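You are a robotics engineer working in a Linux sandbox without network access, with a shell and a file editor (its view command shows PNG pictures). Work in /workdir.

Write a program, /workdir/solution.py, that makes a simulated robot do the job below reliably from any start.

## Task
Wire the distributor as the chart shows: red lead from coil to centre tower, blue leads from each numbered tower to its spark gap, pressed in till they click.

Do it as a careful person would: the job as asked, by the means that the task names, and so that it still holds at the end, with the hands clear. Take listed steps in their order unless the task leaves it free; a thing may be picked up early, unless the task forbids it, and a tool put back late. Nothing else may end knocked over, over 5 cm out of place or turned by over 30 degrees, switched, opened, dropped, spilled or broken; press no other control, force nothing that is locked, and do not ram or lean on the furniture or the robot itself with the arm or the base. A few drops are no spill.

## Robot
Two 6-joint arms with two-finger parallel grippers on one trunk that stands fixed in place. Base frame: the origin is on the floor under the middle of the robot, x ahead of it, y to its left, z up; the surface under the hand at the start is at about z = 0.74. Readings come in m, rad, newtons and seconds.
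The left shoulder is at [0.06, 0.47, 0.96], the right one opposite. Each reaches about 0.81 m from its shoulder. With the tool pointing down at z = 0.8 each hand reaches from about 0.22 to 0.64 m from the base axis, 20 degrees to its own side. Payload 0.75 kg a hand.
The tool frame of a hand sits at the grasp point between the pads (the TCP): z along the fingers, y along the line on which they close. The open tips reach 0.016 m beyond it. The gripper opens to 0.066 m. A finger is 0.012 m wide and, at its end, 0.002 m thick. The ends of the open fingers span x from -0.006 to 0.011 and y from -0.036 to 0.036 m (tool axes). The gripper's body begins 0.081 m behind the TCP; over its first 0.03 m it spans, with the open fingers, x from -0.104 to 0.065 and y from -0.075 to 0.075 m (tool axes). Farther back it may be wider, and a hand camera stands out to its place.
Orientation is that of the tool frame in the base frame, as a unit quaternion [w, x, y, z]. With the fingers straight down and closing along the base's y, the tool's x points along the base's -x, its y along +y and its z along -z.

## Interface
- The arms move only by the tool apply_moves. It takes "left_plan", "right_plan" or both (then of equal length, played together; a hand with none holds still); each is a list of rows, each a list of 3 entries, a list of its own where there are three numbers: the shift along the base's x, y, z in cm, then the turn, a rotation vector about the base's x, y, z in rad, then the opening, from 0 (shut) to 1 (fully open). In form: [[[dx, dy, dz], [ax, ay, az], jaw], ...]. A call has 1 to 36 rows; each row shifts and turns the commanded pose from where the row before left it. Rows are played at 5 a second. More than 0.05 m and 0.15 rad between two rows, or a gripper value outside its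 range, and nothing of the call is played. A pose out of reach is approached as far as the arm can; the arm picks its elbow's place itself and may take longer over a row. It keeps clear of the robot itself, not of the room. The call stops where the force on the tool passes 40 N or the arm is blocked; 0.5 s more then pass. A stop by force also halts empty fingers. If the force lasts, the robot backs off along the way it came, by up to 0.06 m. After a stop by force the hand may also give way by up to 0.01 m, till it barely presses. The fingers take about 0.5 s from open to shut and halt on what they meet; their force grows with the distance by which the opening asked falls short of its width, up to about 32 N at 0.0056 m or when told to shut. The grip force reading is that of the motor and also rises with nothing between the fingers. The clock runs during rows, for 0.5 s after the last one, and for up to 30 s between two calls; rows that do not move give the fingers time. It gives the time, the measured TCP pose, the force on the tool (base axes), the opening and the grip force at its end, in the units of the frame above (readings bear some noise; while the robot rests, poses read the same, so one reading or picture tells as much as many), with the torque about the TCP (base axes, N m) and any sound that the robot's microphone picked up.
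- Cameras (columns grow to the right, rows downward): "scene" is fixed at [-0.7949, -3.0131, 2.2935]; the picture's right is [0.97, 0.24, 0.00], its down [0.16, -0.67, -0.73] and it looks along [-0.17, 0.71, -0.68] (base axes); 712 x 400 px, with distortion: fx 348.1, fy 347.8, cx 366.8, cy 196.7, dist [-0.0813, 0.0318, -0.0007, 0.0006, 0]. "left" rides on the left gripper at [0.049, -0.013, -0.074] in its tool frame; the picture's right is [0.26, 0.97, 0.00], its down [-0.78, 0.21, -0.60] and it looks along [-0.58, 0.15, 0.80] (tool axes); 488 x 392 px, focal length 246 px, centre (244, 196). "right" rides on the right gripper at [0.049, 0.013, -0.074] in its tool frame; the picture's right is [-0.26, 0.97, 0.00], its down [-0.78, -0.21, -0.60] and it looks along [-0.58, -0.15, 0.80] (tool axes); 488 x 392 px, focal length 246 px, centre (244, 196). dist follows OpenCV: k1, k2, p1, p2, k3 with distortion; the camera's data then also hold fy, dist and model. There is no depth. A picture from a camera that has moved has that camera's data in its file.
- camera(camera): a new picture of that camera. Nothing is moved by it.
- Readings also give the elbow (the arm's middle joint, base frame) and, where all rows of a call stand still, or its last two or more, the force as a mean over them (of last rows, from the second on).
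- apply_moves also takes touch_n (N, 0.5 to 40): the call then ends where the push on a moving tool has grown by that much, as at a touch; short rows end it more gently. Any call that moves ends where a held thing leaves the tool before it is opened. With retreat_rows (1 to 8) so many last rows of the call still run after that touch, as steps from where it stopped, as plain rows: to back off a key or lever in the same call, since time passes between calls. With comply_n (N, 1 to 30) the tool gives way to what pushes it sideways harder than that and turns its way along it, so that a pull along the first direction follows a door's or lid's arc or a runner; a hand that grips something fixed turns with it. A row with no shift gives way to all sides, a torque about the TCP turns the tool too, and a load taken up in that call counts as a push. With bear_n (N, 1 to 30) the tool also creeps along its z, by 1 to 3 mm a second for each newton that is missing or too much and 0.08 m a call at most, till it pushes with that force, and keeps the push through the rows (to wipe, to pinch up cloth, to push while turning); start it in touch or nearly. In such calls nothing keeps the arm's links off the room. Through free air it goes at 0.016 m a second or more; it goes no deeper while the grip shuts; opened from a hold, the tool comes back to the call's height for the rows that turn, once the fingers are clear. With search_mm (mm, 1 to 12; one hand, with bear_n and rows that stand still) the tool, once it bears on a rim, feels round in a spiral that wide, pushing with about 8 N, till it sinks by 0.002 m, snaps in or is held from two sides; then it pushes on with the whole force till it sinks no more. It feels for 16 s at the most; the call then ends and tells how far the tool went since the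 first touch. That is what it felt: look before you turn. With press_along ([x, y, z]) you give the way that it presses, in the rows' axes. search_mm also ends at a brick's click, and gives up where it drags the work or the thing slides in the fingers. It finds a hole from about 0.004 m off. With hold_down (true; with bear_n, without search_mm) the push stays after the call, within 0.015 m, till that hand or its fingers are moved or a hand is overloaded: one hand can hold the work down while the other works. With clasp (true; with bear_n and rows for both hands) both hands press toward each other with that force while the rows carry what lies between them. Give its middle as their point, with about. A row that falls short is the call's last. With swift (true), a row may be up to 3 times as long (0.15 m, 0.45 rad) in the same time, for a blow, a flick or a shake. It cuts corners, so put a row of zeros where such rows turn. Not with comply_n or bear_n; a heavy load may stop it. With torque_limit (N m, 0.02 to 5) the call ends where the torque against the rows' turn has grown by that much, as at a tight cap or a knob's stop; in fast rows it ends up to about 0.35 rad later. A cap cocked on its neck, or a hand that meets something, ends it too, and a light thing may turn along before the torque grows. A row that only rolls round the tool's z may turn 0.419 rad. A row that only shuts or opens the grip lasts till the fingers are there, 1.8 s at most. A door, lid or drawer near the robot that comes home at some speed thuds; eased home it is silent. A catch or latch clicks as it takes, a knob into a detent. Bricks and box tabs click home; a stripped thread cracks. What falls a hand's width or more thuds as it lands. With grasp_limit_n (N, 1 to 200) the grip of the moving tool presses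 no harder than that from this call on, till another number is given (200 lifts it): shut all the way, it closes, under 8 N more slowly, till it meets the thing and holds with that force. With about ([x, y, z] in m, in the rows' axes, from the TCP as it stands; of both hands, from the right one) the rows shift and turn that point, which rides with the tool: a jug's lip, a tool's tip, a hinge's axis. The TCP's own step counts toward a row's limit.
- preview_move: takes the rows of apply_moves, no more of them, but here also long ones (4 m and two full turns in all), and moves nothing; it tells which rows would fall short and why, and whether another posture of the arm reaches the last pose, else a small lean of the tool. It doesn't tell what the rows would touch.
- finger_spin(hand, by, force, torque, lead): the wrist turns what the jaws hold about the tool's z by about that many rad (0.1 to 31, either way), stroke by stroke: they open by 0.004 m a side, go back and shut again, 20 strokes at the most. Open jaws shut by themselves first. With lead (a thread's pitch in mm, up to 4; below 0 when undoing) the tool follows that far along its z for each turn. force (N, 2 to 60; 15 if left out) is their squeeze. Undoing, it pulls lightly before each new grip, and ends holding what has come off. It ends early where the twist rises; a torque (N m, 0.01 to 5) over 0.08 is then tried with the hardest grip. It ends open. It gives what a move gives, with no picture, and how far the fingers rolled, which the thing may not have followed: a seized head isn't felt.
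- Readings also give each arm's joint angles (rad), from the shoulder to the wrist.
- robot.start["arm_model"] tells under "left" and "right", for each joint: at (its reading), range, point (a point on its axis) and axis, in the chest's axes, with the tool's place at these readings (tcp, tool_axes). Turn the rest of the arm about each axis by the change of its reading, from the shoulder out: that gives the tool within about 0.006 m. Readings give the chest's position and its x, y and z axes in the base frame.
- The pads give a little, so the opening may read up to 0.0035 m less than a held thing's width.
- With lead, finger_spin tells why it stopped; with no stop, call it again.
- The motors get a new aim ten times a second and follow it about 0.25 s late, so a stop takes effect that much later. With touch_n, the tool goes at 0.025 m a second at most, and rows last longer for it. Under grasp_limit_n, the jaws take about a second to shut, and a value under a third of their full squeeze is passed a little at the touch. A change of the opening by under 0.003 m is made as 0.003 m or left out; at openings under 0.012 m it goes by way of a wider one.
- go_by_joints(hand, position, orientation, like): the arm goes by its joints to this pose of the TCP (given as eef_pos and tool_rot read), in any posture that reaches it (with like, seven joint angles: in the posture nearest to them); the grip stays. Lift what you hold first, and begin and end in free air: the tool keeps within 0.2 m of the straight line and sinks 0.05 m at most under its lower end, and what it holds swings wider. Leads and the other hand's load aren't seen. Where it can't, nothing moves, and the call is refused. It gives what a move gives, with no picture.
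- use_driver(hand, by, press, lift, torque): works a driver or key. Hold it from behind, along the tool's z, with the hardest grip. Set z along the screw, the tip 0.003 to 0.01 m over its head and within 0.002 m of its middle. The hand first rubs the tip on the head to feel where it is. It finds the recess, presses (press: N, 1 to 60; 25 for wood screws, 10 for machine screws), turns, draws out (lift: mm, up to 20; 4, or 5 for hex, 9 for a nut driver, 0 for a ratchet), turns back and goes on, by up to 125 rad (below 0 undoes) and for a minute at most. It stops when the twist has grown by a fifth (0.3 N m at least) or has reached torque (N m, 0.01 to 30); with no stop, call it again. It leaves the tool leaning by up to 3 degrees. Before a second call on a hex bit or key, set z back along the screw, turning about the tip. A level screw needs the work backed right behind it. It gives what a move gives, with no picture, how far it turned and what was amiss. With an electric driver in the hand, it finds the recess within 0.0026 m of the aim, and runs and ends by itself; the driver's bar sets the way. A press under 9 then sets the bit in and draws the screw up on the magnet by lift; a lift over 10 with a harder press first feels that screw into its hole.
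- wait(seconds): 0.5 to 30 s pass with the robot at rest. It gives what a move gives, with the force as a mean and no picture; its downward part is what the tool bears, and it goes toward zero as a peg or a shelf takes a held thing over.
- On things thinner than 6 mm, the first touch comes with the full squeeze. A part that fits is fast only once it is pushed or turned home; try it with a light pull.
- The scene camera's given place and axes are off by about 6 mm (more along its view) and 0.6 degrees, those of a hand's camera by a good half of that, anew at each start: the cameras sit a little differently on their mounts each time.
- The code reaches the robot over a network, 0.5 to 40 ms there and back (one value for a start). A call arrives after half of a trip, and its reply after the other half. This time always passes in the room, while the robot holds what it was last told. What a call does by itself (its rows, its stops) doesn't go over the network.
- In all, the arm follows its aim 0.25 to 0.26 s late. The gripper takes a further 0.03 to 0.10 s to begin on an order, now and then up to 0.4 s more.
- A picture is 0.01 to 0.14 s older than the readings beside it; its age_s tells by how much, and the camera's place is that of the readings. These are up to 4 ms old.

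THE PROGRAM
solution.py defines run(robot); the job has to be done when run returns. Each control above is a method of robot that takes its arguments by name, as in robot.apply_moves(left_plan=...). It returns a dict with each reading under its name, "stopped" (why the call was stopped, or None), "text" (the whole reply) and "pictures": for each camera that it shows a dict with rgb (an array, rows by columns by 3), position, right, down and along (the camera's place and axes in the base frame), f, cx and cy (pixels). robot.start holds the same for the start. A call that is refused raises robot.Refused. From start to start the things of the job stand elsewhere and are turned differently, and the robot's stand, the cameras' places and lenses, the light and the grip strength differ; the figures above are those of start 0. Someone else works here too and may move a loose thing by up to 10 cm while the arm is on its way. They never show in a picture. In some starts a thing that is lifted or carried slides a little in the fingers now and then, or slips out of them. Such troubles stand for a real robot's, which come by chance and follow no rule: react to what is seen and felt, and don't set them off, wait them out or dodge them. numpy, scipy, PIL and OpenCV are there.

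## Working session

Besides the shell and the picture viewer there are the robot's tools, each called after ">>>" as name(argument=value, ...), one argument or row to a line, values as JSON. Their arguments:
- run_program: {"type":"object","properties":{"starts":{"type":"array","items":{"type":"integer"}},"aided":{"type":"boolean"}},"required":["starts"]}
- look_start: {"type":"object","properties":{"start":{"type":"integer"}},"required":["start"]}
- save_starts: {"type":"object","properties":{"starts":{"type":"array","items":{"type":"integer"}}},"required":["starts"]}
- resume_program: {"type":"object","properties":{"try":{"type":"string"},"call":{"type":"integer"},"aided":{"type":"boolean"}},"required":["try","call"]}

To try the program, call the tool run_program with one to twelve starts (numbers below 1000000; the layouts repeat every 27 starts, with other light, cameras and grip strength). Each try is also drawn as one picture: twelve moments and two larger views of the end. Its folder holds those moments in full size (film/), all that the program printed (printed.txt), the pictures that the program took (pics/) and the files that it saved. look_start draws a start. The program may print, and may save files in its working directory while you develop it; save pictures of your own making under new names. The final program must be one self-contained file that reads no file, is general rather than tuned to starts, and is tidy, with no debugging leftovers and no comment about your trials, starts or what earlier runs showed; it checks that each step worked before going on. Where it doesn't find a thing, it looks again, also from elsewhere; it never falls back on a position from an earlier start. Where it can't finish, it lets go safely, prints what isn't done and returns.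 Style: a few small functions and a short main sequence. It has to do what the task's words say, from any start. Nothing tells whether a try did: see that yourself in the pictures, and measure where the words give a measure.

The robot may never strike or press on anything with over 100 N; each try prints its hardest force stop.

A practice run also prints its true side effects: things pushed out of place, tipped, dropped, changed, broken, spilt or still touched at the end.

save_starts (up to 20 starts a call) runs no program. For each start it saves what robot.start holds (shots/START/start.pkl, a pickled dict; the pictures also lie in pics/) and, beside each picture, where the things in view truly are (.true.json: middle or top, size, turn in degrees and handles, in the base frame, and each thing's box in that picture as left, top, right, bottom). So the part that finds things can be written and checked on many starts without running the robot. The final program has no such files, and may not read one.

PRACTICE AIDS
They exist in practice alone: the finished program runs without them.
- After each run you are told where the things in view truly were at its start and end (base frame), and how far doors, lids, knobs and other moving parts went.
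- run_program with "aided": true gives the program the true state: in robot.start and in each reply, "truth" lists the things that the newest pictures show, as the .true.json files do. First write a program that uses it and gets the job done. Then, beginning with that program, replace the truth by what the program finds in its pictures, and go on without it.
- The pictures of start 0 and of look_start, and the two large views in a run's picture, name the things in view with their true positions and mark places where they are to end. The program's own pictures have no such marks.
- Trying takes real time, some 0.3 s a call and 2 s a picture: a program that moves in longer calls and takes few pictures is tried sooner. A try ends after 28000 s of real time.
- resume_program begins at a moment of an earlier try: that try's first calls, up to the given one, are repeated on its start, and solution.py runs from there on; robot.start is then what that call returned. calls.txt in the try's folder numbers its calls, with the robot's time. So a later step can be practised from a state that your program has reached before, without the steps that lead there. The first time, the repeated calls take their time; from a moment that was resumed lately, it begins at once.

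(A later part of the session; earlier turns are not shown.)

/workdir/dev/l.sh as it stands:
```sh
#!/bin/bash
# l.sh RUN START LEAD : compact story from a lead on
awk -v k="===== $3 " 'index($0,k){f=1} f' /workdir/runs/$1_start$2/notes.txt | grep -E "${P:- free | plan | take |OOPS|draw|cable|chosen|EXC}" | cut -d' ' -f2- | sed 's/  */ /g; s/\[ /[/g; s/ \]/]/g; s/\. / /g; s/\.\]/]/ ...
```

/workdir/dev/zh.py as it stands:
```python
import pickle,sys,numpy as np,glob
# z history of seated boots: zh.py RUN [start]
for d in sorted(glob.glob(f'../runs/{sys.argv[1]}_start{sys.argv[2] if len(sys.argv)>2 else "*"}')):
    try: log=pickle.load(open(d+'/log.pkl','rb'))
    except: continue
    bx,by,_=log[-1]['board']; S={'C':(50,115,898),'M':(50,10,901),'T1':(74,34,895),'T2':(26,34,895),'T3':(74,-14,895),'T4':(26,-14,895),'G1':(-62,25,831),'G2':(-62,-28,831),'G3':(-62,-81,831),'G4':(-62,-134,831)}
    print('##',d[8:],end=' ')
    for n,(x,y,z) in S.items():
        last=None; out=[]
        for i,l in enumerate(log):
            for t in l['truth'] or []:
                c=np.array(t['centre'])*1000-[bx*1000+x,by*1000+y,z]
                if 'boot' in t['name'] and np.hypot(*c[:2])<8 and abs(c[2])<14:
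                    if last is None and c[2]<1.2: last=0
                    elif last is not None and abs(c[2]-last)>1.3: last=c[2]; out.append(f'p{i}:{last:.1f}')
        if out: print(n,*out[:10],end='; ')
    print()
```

>>> run_program(
  starts=[6,7,9,13,14,16,8,11,12,20],
  aided=true,
)

```text
start 6: the program ran to its end; ended at 1056 s after 589 calls; force stops 0; side effects: none; picture: runs/045_start6/film.png
truly, at the start (base frame, m): red ignition lead middle [0.336, 0.341, 0.744]; lead boot middle [0.23, 0.328, 0.748], turned -71.0 degrees; lead boot middle [0.244, 0.286, 0.748], turned -71.0 degrees; blue ignition lead middle [0.465, 0.527, 0.744]; lead boot middle [0.348, 0.486, 0.748], turned -61.0 degrees; lead boot middle [0.369, 0.447, 0.748], turned -61.0 degrees; blue ignition lead middle [0.371, -0.19, 0.749]; lead boot middle [0.267, -0.124, 0.749], turned -112.0 degrees; lead boot middle [0.251, -0.157, 0.749], turned -113.0 degrees; blue ignition lead middle [0.377, -0.218, 0.748]; lead boot middle [0.251, -0.201, 0.75], turned -90.0 degrees; lead boot middle [0.26, -0.267, 0.749], turned -77.0 degrees; blue ignition lead middle [0.449, -0.415, 0.744]; lead boot middle [0.331, -0.376, 0.748], turned -98.0 degrees; lead boot middle [0.325, -0.42, 0.748], turned -98.0 degrees; wiring chart middle [0.675, -0.009, 0.873], turned -89.0 degrees
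truly, at the end (base frame, m): red ignition lead middle [0.438, 0.149, 1.002]; lead boot middle [0.43, 0.205, 0.898], turned -144.0 degrees; lead boot middle [0.43, 0.1, 0.901], turned -139.0 degrees; blue ignition lead middle [0.376, 0.081, 0.964]; lead boot middle [0.454, 0.124, 0.895], turned -88.0 degrees; lead boot middle [0.318, 0.115, 0.831], turned -125.0 degrees; blue ignition lead middle [0.421, -0.277, 0.746]; lead boot middle [0.358, -0.192, 0.75], turned -99.0 degrees; lead boot middle [0.307, -0.212, 0.748], turned -130.0 degrees; blue ignition lead middle [0.375, 0.028, 0.974]; lead boot middle [0.318, 0.009, 0.831], turned -46.0 degrees; lead boot middle [0.454, 0.076, 0.895], turned -38.0 degrees; blue ignition lead middle [0.362, 0.059, 0.96]; lead boot middle [0.318, 0.062, 0.831], turned -50.0 degrees; lead boot middle [0.406, 0.124, 0.895], turned -111.0 degrees; wiring chart middle [0.675, -0.009, 0.873], turned -89.0 degrees
ValueError('zero-size array to reduction operation maximum which has no identity')

start 7: the program ran to its end; ended at 1294 s after 813 calls; force stops 0; side effects: none; picture: runs/045_start7/film.png
truly, at the start (base frame, m): red ignition lead middle [0.325, 0.287, 0.747]; lead boot middle [0.26, 0.26, 0.748], turned -108.0 degrees; lead boot middle [0.285, 0.2, 0.748], turned -99.0 degrees; blue ignition lead middle [0.508, 0.418, 0.744]; lead boot middle [0.384, 0.431, 0.748], turned -86.0 degrees; lead boot middle [0.387, 0.388, 0.748], turned -86.0 degrees; blue ignition lead middle [0.409, -0.151, 0.744]; lead boot middle [0.29, -0.116, 0.748], turned -96.0 degrees; lead boot middle [0.285, -0.16, 0.748], turned -96.0 degrees; blue ignition lead middle [0.381, -0.254, 0.744]; lead boot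 middle [0.266, -0.207, 0.748], turned -102.0 degrees; lead boot middle [0.257, -0.25, 0.748], turned -102.0 degrees; blue ignition lead middle [0.401, -0.438, 0.744]; lead boot middle [0.305, -0.36, 0.748], turned -119.0 degrees; lead boot middle [0.284, -0.398, 0.748], turned -119.0 degrees
truly, at the end (base frame, m): red ignition lead middle [0.529, 0.142, 0.956]; lead boot middle [0.48, 0.099, 0.901], turned -80.0 degrees; lead boot middle [0.48, 0.204, 0.898], turned -172.0 degrees; blue ignition lead middle [0.428, 0.083, 0.948]; lead boot middle [0.369, 0.115, 0.831], turned -83.0 degrees; lead boot middle [0.504, 0.125, 0.895], turned -126.0 degrees; blue ignition lead middle [0.395, 0.007, 0.976]; lead boot middle [0.368, -0.044, 0.831], turned 19.0 degrees; lead boot middle [0.456, 0.076, 0.895], turned 13.0 degrees; blue ignition lead middle [0.409, 0.057, 0.958]; lead boot middle [0.368, 0.062, 0.831], turned -63.0 degrees; lead boot middle [0.455, 0.124, 0.895], turned -149.0 degrees; blue ignition lead middle [0.418, 0.041, 0.974]; lead boot middle [0.368, 0.009, 0.831], turned -51.0 degrees; lead boot middle [0.504, 0.076, 0.895], turned -58.0 degrees
All five leads are in.

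start 9: the program ran to its end; ended at 1848 s after 968 calls; force stops 2, the hardest at 46 N; side effects: wj lead is still touched; picture: runs/045_start9/film.png
truly, at the start (base frame, m): red ignition lead middle [0.283, 0.31, 0.744]; lead boot middle [0.201, 0.277, 0.748], turned -82.0 degrees; blue ignition lead middle [0.457, 0.426, 0.744]; lead boot middle [0.373, 0.517, 0.748], turned -127.0 degrees; lead boot middle [0.346, 0.482, 0.748], turned -127.0 degrees; blue ignition lead middle [0.314, 0.007, 0.793]; lead boot middle [0.225, -0.037, 0.75], turned -77.0 degrees; blue ignition lead middle [0.363, -0.159, 0.744]; lead boot middle [0.24, -0.178, 0.748], turned -71.0 degrees; lead boot middle [0.254, -0.22, 0.748], turned -71.0 degrees; blue ignition lead middle [0.416, -0.377, 0.744]; lead boot middle [0.306, -0.319, 0.748], turned -108.0 degrees; lead boot middle [0.293, -0.361, 0.748], turned -108.0 degrees
truly, at the end (base frame, m): red ignition lead middle [0.468, 0.191, 0.978]; lead boot middle [0.43, 0.15, 0.901], turned -110.0 degrees; lead boot middle [0.43, 0.255, 0.898], turned 171.0 degrees; blue ignition lead middle [0.371, 0.134, 0.968]; lead boot middle [0.454, 0.174, 0.895], turned -90.0 degrees; lead boot middle [0.318, 0.165, 0.831], turned -121.0 degrees; blue ignition lead middle [0.241, 0.042, 0.847]; lead boot middle [0.271, -0.01, 0.756], turned -87.0 degrees; lead boot middle [0.318, 0.006, 0.831], turned -64.0 degrees; blue ignition lead middle [0.368, 0.093, 0.974]; lead boot middle [0.318, 0.059, 0.831], turned -45.0 degrees; lead boot middle [0.454, 0.126, 0.895], turned -57.0 degrees; blue ignition lead middle [0.352, 0.115, 0.962]; lead boot middle [0.318, 0.112, 0.831], turned -50.0 degrees; lead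 boot middle [0.406, 0.174, 0.895], turned -104.0 degrees
Stopped: the lead from the gap 4 to the tower 4 won't go in
Not wired: tower 4

start 13: the program ran to its end; ended at 1343 s after 824 calls; force stops 0; side effects: none; picture: runs/045_start13/film.png
truly, at the start (base frame, m): red ignition lead middle [0.314, 0.239, 0.745]; blue ignition lead middle [0.412, 0.364, 0.744]; lead boot middle [0.29, 0.387, 0.748], turned -91.0 degrees; lead boot middle [0.289, 0.343, 0.748], turned -91.0 degrees; blue ignition lead middle [0.394, -0.138, 0.752]; lead boot middle [0.276, -0.174, 0.748], turned -62.0 degrees; lead boot middle [0.297, -0.213, 0.748], turned -62.0 degrees; blue ignition lead middle [0.399, -0.241, 0.744]; lead boot middle [0.278, -0.269, 0.748], turned -67.0 degrees; lead boot middle [0.295, -0.309, 0.748], turned -67.0 degrees; blue ignition lead middle [0.326, -0.284, 0.755]; lead boot middle [0.205, -0.272, 0.748], turned -82.0 degrees; lead boot middle [0.211, -0.315, 0.748], turned -83.0 degrees; wiring chart middle [0.637, 0.113, 0.873], turned -73.0 degrees
truly, at the end (base frame, m): red ignition lead middle [0.435, 0.1, 1.002]; lead boot middle [0.43, 0.154, 0.898], turned -150.0 degrees; lead boot middle [0.43, 0.05, 0.901], turned -130.0 degrees; blue ignition lead middle [0.373, 0.039, 0.969]; lead boot middle [0.453, 0.074, 0.895], turned -97.0 degrees; lead boot middle [0.318, 0.065, 0.831], turned -130.0 degrees; blue ignition lead middle [0.357, -0.053, 0.978]; lead boot middle [0.318, -0.094, 0.831], turned 25.0 degrees; lead boot middle [0.406, 0.025, 0.895], turned 26.0 degrees; blue ignition lead middle [0.368, -0.008, 0.976]; lead boot middle [0.318, -0.041, 0.831], turned -10.0 degrees; lead boot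 middle [0.454, 0.026, 0.895], turned -5.0 degrees; blue ignition lead middle [0.364, 0.037, 0.968]; lead boot middle [0.318, 0.012, 0.831], turned -47.0 degrees; lead boot middle [0.406, 0.074, 0.895], turned -117.0 degrees
All five leads are in.

start 14: the program ran to its end; ended at 1198 s after 733 calls; force stops 1, the hardest at 40 N; side effects: none; picture: runs/045_start14/film.png
truly, at the start (base frame, m): red ignition lead middle [0.32, 0.267, 0.744]; lead boot middle [0.22, 0.229, 0.748], turned -57.0 degrees; lead boot middle [0.244, 0.192, 0.748], turned -57.0 degrees; blue ignition lead middle [0.377, 0.475, 0.744]; lead boot middle [0.285, 0.391, 0.748], turned -58.0 degrees; blue ignition lead middle [0.451, -0.157, 0.745]; lead boot middle [0.325, -0.176, 0.748], turned -57.0 degrees; lead boot middle [0.349, -0.213, 0.748], turned -57.0 degrees; blue ignition lead middle [0.419, -0.265, 0.744]; lead boot middle [0.289, -0.273, 0.748], turned -73.0 degrees; lead boot middle [0.337, -0.37, 0.752], turned -50.0 degrees; blue ignition lead middle [0.342, -0.325, 0.746]; wiring chart middle [0.656, 0.142, 0.873], turned -79.0 degrees
truly, at the end (base frame, m): red ignition lead middle [0.433, 0.1, 1.002]; lead boot middle [0.43, 0.154, 0.898], turned -149.0 degrees; lead boot middle [0.43, 0.05, 0.901], turned -151.0 degrees; blue ignition lead middle [0.36, 0.04, 0.963]; lead boot middle [0.454, 0.074, 0.895], turned -81.0 degrees; lead boot middle [0.318, 0.065, 0.831], turned -121.0 degrees; blue ignition lead middle [0.37, 0.008, 0.963]; lead boot middle [0.318, 0.012, 0.831], turned -49.0 degrees; lead boot middle [0.406, 0.074, 0.895], turned -107.0 degrees; blue ignition lead middle [0.346, -0.044, 0.976]; lead boot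 middle [0.318, -0.094, 0.831], turned 25.0 degrees; lead boot middle [0.406, 0.026, 0.895], turned 28.0 degrees; blue ignition lead middle [0.367, -0.007, 0.976]; lead boot middle [0.318, -0.041, 0.831], turned -13.0 degrees; lead boot middle [0.454, 0.026, 0.895], turned -4.0 degrees
All five leads are in.

start 16: the program ran to its end; ended at 1280 s after 762 calls; force stops 0; side effects: none; picture: runs/045_start16/film.png
truly, at the start (base frame, m): red ignition lead middle [0.344, 0.338, 0.744]; lead boot middle [0.237, 0.338, 0.748], turned -78.0 degrees; lead boot middle [0.246, 0.295, 0.748], turned -79.0 degrees; blue ignition lead middle [0.491, 0.499, 0.744]; lead boot middle [0.37, 0.472, 0.748], turned -67.0 degrees; lead boot middle [0.387, 0.431, 0.748], turned -67.0 degrees; blue ignition lead middle [0.39, -0.096, 0.748]; lead boot middle [0.275, -0.061, 0.748], turned -61.0 degrees; lead boot middle [0.3, -0.109, 0.749], turned -55.0 degrees; blue ignition lead middle [0.483, -0.261, 0.744]; lead boot middle [0.364, -0.226, 0.748], turned -96.0 degrees; lead boot middle [0.359, -0.27, 0.748], turned -96.0 degrees; blue ignition lead middle [0.454, -0.376, 0.744]; lead boot middle [0.332, -0.354, 0.748], turned -90.0 degrees; lead boot middle [0.332, -0.398, 0.748], turned -90.0 degrees; wiring chart middle [0.701, 0.06, 0.873], turned -109.0 degrees
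truly, at the end (base frame, m): red ignition lead middle [0.486, 0.149, 1.002]; lead boot middle [0.48, 0.204, 0.898], turned -144.0 degrees; lead boot middle [0.48, 0.1, 0.901], turned -147.0 degrees; blue ignition lead middle [0.421, 0.086, 0.967]; lead boot middle [0.504, 0.124, 0.895], turned -96.0 degrees; lead boot middle [0.368, 0.115, 0.831], turned -126.0 degrees; blue ignition lead middle [0.474, 0.004, 0.896]; lead boot middle [0.368, -0.044, 0.831], turned -5.0 degrees; lead boot middle [0.456, 0.075, 0.895], turned -10.0 degrees; blue ignition lead middle [0.417, 0.041, 0.976]; lead boot middle [0.368, 0.009, 0.831], turned -10.0 degrees; lead boot middle [0.504, 0.076, 0.895], turned -11.0 degrees; blue ignition lead middle [0.402, 0.065, 0.963]; lead boot middle [0.368, 0.062, 0.831], turned -50.0 degrees; lead boot middle [0.455, 0.124, 0.895], turned -110.0 degrees
All five leads are in.

start 8: the program ran to its end; ended at 1414 s after 894 calls; force stops 5, the hardest at 56 N; side effects: none; picture: runs/045_start8/film.png
truly, at the start (base frame, m): red ignition lead middle [0.447, 0.319, 0.745]; lead boot middle [0.356, 0.347, 0.748], turned -116.0 degrees; lead boot middle [0.336, 0.312, 0.748], turned -114.0 degrees; blue ignition lead middle [0.418, 0.454, 0.744]; lead boot middle [0.312, 0.519, 0.748], turned -111.0 degrees; lead boot middle [0.296, 0.478, 0.748], turned -111.0 degrees; blue ignition lead middle [0.456, -0.055, 0.746]; lead boot middle [0.346, -0.01, 0.75], turned 61.0 degrees; lead boot middle [0.336, -0.035, 0.748], turned 86.0 degrees; blue ignition lead middle [0.495, -0.153, 0.744]; lead boot middle [0.371, -0.159, 0.748], turned -77.0 degrees; lead boot middle [0.381, -0.202, 0.748], turned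 -77.0 degrees; blue ignition lead middle [0.532, -0.224, 0.744]; lead boot middle [0.418, -0.272, 0.748], turned -57.0 degrees; lead boot middle [0.441, -0.309, 0.748], turned -57.0 degrees; wiring chart middle [0.76, 0.007, 0.873], turned -96.0 degrees
truly, at the end (base frame, m): red ignition lead middle [0.558, 0.197, 0.989]; lead boot middle [0.53, 0.15, 0.901], turned -99.0 degrees; lead boot middle [0.53, 0.255, 0.898], turned -174.0 degrees; blue ignition lead middle [0.466, 0.154, 0.976]; lead boot middle [0.553, 0.174, 0.895], turned -137.0 degrees; lead boot middle [0.418, 0.165, 0.831], turned -150.0 degrees; blue ignition lead middle [0.449, 0.046, 0.976]; lead boot middle [0.506, 0.126, 0.895], turned -167.0 degrees; lead boot middle [0.418, 0.006, 0.831], turned -164.0 degrees; blue ignition lead middle [0.471, 0.092, 0.973]; lead boot middle [0.418, 0.059, 0.831], turned -54.0 degrees; lead boot middle [0.554, 0.126, 0.895], turned -71.0 degrees; blue ignition lead middle [0.443, 0.128, 0.974]; lead boot middle [0.506, 0.174, 0.895], turned -100.0 degrees; lead boot middle [0.418, 0.112, 0.831], turned -12.0 degrees
All five leads are in.

start 11: the program ran to its end; ended at 1617 s after 775 calls; force stops 16, the hardest at 53 N; side effects: none; picture: runs/045_start11/film.png
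truly, at the start (base frame, m): red ignition lead middle [0.376, 0.285, 0.744]; lead boot middle [0.282, 0.267, 0.748], turned -80.0 degrees; lead boot middle [0.287, 0.225, 0.748], turned -79.0 degrees; blue ignition lead middle [0.388, 0.413, 0.744]; lead boot middle [0.265, 0.428, 0.748], turned -87.0 degrees; lead boot middle [0.267, 0.384, 0.748], turned -87.0 degrees; blue ignition lead middle [0.421, -0.104, 0.745]; lead boot middle [0.294, -0.105, 0.748], turned -67.0 degrees; lead boot middle [0.311, -0.146, 0.748], turned -67.0 degrees; blue ignition lead middle [0.387, -0.291, 0.744]; lead boot middle [0.282, -0.225, 0.748], turned -112.0 degrees; lead boot middle [0.265, -0.266, 0.748], turned -112.0 degrees; blue ignition lead middle [0.482, -0.42, 0.744]; lead boot middle [0.37, -0.368, 0.748], turned -105.0 degrees; lead boot middle [0.359, -0.41, 0.748], turned -105.0 degrees; wiring chart middle [0.682, -0.029, 0.873], turned -82.0 degrees
truly, at the end (base frame, m): red ignition lead middle [0.513, 0.148, 0.984]; lead boot middle [0.48, 0.1, 0.901], turned -91.0 degrees; lead boot middle [0.48, 0.204, 0.898], turned -171.0 degrees; blue ignition lead middle [0.427, 0.111, 0.976]; lead boot middle [0.504, 0.125, 0.895], turned -121.0 degrees; lead boot middle [0.369, 0.115, 0.831], turned -147.0 degrees; blue ignition lead middle [0.427, -0.177, 0.744]; lead boot middle [0.319, -0.118, 0.749], turned -92.0 degrees; lead boot middle [0.306, -0.17, 0.748], turned -90.0 degrees; blue ignition lead middle [0.454, 0.08, 0.823]; lead boot middle [0.44, 0.178, 0.766], turned -35.0 degrees; lead boot middle [0.418, 0.079, 0.761], turned -32.0 degrees; blue ignition lead middle [0.482, -0.42, 0.744]; lead boot middle [0.37, -0.368, 0.748], turned -105.0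 degrees; lead boot middle [0.359, -0.41, 0.748], turned -105.0 degrees
Stopped: the lead from the gap 2 to the tower 2 won't go in
Not wired: tower 2, tower 3, tower 4, gap 3, gap 4

start 12: the program ran to its end; ended at 1641 s after 956 calls; force stops 1, the hardest at 40 N; side effects: none; picture: runs/045_start12/film.png
truly, at the start (base frame, m): red ignition lead middle [0.525, 0.236, 0.744]; lead boot middle [0.436, 0.283, 0.748], turned -119.0 degrees; lead boot middle [0.415, 0.244, 0.748], turned -119.0 degrees; blue ignition lead middle [0.489, 0.355, 0.744]; lead boot middle [0.369, 0.389, 0.748], turned -96.0 degrees; lead boot middle [0.365, 0.346, 0.748], turned -96.0 degrees; blue ignition lead middle [0.422, -0.159, 0.745]; lead boot middle [0.324, -0.085, 0.748], turned -92.0 degrees; lead boot middle [0.323, -0.129, 0.748], turned -92.0 degrees; blue ignition lead middle [0.421, -0.275, 0.744]; lead boot middle [0.307, -0.226, 0.748], turned -103.0 degrees; lead boot middle [0.297, -0.269, 0.748], turned -103.0 degrees; blue ignition lead middle [0.47, -0.416, 0.744]; lead boot middle [0.37, -0.343, 0.748], turned -116.0 degrees; lead boot middle [0.35, -0.382, 0.748], turned -116.0 degrees
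truly, at the end (base frame, m): red ignition lead middle [0.552, 0.094, 0.991]; lead boot middle [0.53, 0.05, 0.901], turned -85.0 degrees; lead boot middle [0.53, 0.155, 0.898], turned -168.0 degrees; blue ignition lead middle [0.47, 0.037, 0.967]; lead boot middle [0.554, 0.074, 0.895], turned -75.0 degrees; lead boot middle [0.418, 0.065, 0.831], turned -116.0 degrees; blue ignition lead middle [0.466, -0.015, 0.924]; lead boot middle [0.419, -0.093, 0.832], turned -178.0 degrees; lead boot middle [0.506, 0.025, 0.895], turned -177.0 degrees; blue ignition lead middle [0.467, -0.008, 0.976]; lead boot middle [0.418, -0.041, 0.831], turned -5.0 degrees; lead boot middle [0.554, 0.026, 0.895], turned -13.0 degrees; blue ignition lead middle [0.452, 0.015, 0.963]; lead boot middle [0.418, 0.012, 0.831], turned -55.0 degrees; lead boot middle [0.506, 0.074, 0.895], turned -106.0 degrees
All five leads are in.

start 20: the program ran to its end; ended at 1241 s after 779 calls; force stops 0; side effects: none; picture: runs/045_start20/film.png
truly, at the start (base frame, m): red ignition lead middle [0.324, 0.197, 0.744]; lead boot middle [0.246, 0.182, 0.748], turned -101.0 degrees; lead boot middle [0.238, 0.139, 0.748], turned -100.0 degrees; blue ignition lead middle [0.511, 0.381, 0.744]; lead boot middle [0.391, 0.413, 0.748], turned -95.0 degrees; lead boot middle [0.388, 0.369, 0.748], turned -95.0 degrees; blue ignition lead middle [0.374, -0.162, 0.744]; blue ignition lead middle [0.455, -0.29, 0.744]; lead boot middle [0.331, -0.283, 0.748], turned -83.0 degrees; lead boot middle [0.336, -0.326, 0.748], turned -83.0 degrees; blue ignition lead middle [0.419, -0.379, 0.744]; lead boot middle [0.302, -0.42, 0.748], turned -60.0 degrees; lead boot middle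 [0.323, -0.458, 0.748], turned -60.0 degrees; wiring chart middle [0.729, 0.023, 0.873], turned -82.0 degrees
truly, at the end (base frame, m): red ignition lead middle [0.508, 0.091, 0.986]; lead boot middle [0.48, 0.05, 0.901], turned -85.0 degrees; lead boot middle [0.48, 0.155, 0.898], turned -175.0 degrees; blue ignition lead middle [0.429, 0.041, 0.97]; lead boot middle [0.503, 0.074, 0.895], turned -79.0 degrees; lead boot middle [0.368, 0.065, 0.831], turned -126.0 degrees; blue ignition lead middle [0.405, 0.011, 0.966]; lead boot middle [0.368, 0.012, 0.831], turned -54.0 degrees; lead boot middle [0.456, 0.074, 0.895], turned -105.0 degrees; blue ignition lead middle [0.417, -0.008, 0.976]; lead boot middle [0.368, -0.041, 0.831], turned -21.0 degrees; lead boot middle [0.504, 0.026, 0.895], turned -18.0 degrees; blue ignition lead middle [0.395, -0.043, 0.976]; lead boot middle [0.368, -0.094, 0.831], turned 24.0 degrees; lead boot middle [0.456, 0.026, 0.895], turned 22.0 degrees
All five leads are in.
```

```bash
cd /workdir/dev; sort -n /tmp/mem.txt | awk '$1<5000{m=$1} {r=$1} END{print m, r}'; grep EXC ../runs/045_start6/notes.txt; python zh.py 045 | tr '\n' ' '; echo; echo '## 9'; N=50 W=130 P=' free | plan | take |OOPS|draw|cable|chosen|  at|entry' ./l.sh 045 9 4; echo '## 11'; N=50 W=130 P=' free | plan | take |OOPS|draw|cable|chosen|  at|entry|hooked|pop|press' ./l.sh 045 11 2
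```

```text
2872 346304
c589 p192 EXC ValueError('zero-size array to reduction operation maximum which has no identity') (wire fetch pinned note fmt _amax) 43
## 045_start11  ## 045_start12  ## 045_start13  ## 045_start14  ## 045_start16  ## 045_start20  ## 045_start6  ## 045_start7  ## 045_start8  ## 045_start9  
## 9
p195 ch [.341 -.116 .746] 38;p202 free [-31 -9 -46] [.22 -.11 .97];p202 plan gap 4 35 $14.32 [-84 -156 78] [.24 .04 .97];p202 !! awk;p202 at [-91 -220 123] [-.509 -.032 -.86] [.9 .7 1.2 .4 1.6 .8] [.3 .5 -1.7] [.08 -.03 -.07];p206 ch [.324 -.049 .749] 38;p207 !! boot is not where it was expected fetch/pick_up/refind;p207 at [-54 -199 88] [-.376 .489 -.787] [.7 .6 1.6 .8 1 1.2] [.3 -.6 1.8] [-.06 .04 .06];p211 ch [.324 -.049 .749] 38;p212 !! boot is not where it was expected fetch/pick_up/refind;p212 at [-55 -198 88] [-.372 .491 -.788] [.7 .6 1.6 .8 1 1.2] [-.5 -.1 1.7] [.07 .03 0];p216 ch [.326 -.053 .748] 38;p217 !! boot is not where it was expected fetch/pick_up/refind;p217 at [-52 -201 86] [-.36 .508 -.782] [.7 .6 1.6 .8 1 1.2] [.7 1 1.5] [-.02 .07 .06];p221 ch [.325 -.052 .749] 38;p222 !! boot is not where it was expected fetch/pick_up/refind;p222 at [-54 -201 87] [-.376 .502 -.779] [.7 .6 1.6 .8 1 1.2] [.6 .1 1.6] [-.07 .08 .05];p226 ch [.32 -.076 .749] 38;p233 free [-29 33 -31] [.38 -.02 .93];p233 plan gap 4 115 $8.70 [-81 -171 61] [-.15 .35 .93];p233 !! awk;p233 at [-87 -283 127] [-.277 -.024 -.961] [.8 .4 1.6 .2 1.3 .7] [1.5 .7 -2.3] [.1 -.04 -.03];p236 ch [.314 -.146 .746] 38;p246 free [-14 59 -154] [.44 .03 .9];p246 plan gap 4 75 $24.98 [-124 -130 26] [.08 .43 .9];p247 entry gap 4 $.08 h 78 w 78;p264 take r [-127 -146 23] [.18 .62 .76] $8.76 h 78 -.65 30 22;p267 !! right arm stop 2nd/take_loose/travel;p267 at [-121 -140 53] [-.071 .307 -.949] [1.1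 .6 1.6 .3 .7 -.4] [-1.8 -1.5 .8] [.1 -.1 0];p270 take r [-121 -142 24] [.22 .56 .8] $19.80 h 67 -.60 30 22;p273 !! something is in the right hand's way 2nd/take_loose/go;p273 at [-125 -135 35] [.158 .33 -.931] [1.2 .6 1.7 -0 .4 .1] [-10.3 -10.4 16] [-.02 -.47 -.23];p276 draw right -3.79 134;p276 cable 5.40;p279 take r [-108 -154 25] [.11 .76 .64] $28.69 h 66 -.75 30 28;p282 !! right arm stop 2nd/take_loose/travel/go;p282 at [-123 -137 51] [.119 .035 -.992] [1.21 .72 1.4 -.12 .95 .02] [0 1.3 2.1] [.01 -.14 -.04];
## 11
p101 ch [.302 -.101 .745] 0;p104 !! right arm stop fetch/lift_lead/go;p104 at [-133 -193 61] [-.029 -.039 -.999] [1 .6 1.7 0 1 .6] [.5 .9 -2.6] [.08 -.03 -.01];p108 ch [.301 -.1 .748] 0;p114 ch [.289 -.225 .747] 38;p120 free [-1 -72 -98] [-.04 -.3 .95];p120 plan gap 2 41 $12.15 [-89 -110 63] [.51 -.08 .86];p121 entry gap 2 $.16 h 41 w 41;p138 press 10/10/0 10/1/7 15/4/7 15/5/12* 23/3/12*;p143 take l [-46 -86 77] [.26 .14 .96] $10.75 h -13 -.22 30 28;p148 entry tower 2 $1.15 h -54 w -54;p155 !! tower 2 can't be made out 2nd/plug/push_home/enter/hover/pin_offset;p155 at [87 36 275] [.766 -.5 -.404] [-.7 .2 1.8 -.9 -.1 1] [-2 -2 -7.2] [-.08 .22 .09];p177 draw right 111.27 47;p177 !! right arm stop 2nd/draw_out/travel;p177 at [63 -83 76] [.271 .923 -.275] [.6 .9 1.4 2.1 .8 -.7] [4.3 2.7 -2.1] [.07 -.02 .02];p181 draw left 25.94 27;p181 !! something is in the left hand's way 2nd/draw_out/go;p181 at [50 76 129] [.836 .074 -.543] [-.9 .5 1.8 1.5 .8 -2.7] [-11 -.6 13.5] [-.03 .16 .15];p184 take l [-12 -27 91] [.68 -.47 .56] $7.86 h 2 -.76 30 28;p189 !!re is no boot between the fingers 2nd/take_loose/shut_on/measure_held;p189 at [2 -23 93] [.141 .406 -.903] [-1 1.2 .4 .4 1.8 -.4] [-.8 -2.6 .9] [.09 -.03 .02];p190 hooked .04 [24.2 -24.6 -10.3] [-.03 .04 .42] 26;p190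 hooked .01 [5.7 -6.8 1.6] [.11 .24 .04] 35;p190 hooked .00 [17 -16.1 -11.5] [1.3 -1.32 -.15] 120;p190 hooked .00 [3.1 -4.4 -6.8] [1.08 -.55 -.37] 116;p190 hooked .00 [4.5 -5.7 -4.7] [1.03 -.39 -.31] 114;p190 hooked .02 [-.5 2.2 -6.9] [.41 -.56 -.05] 115;p190 hooked .00 [4.2 6.4 -14.1] [.22 -.27 .11] 102;p190 hooked .00 [24.3 -8.6 -8.5] [.22 -.24 .24] 83;p190 hooked .00 [1 .8 -5.4] [.19 -.09 .06] 75;p190 hooked .00 [31.5 -21.5 -7.5] [-.11 -.2 .44] 46;p190 !! False (heard: pop, thud stopped in row 4 (left hand): the force on the tool passed its limit at 40 N ; the commanded pose ;p190 !! left arm stop 2nd/find_free_end/find_loose/use/travel;p190 at [-91 -20 128] [.352 .173 -.92] [-1.11 .59 1.41 .44 1.18 -.59] [.8 -1.3 .6] [.04 .11 .05];p205 take r [-15 -4 20] [.88 -.47 .04] $55.16 h 60 -.59 30 28 ();p208 !!re is no room for the fingers at the loose boot 2nd/take_loose;p208 at [-9 -45 41] [-.029 .81 -.585] [.75 .95 1.3 1.37 .67 -.2] [-2.6 -2.9 2.2] [.05 .07 .03];p209 hooked .02 [10.6 7.6 -2.7] [-.01 -.18 -.04] 107;p209 hooked .02 [19.1 -1.5 -3.1] [.08 .01 .86] 62;p209 hooked .00 [2.1 3 -3.7] [.02 0 -.01] 61;p209 hooked .02 [1.1 3.7 2] [.02 -.12 -.09] 45;p209 hooked .00 [-2 -4.9 4.7] [-.05 .06 .07] 33;p223 take r [-15 -3 19] [.89 -.46 .04] $59.33 h 60 -.81 22 28 ();p226 !! right arm stop 2nd/take_loose/go;p226 at [-9 -29 49] [.009 .616 -.788] [.84 .96 1.09 .69 .69 .7] [-1.5 -2.9 4.2] [.31 -.43 -.18];p232 draw right 35.36 -31;p232 !! right arm stop 2nd/draw_out/go;p232 at [23 -86 86] [.527 .177 -.831] [1 .8 1.2 -.6 .7 2.5] [-4.1 -3.4 5.9] [.19 -.16 -.02];
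```

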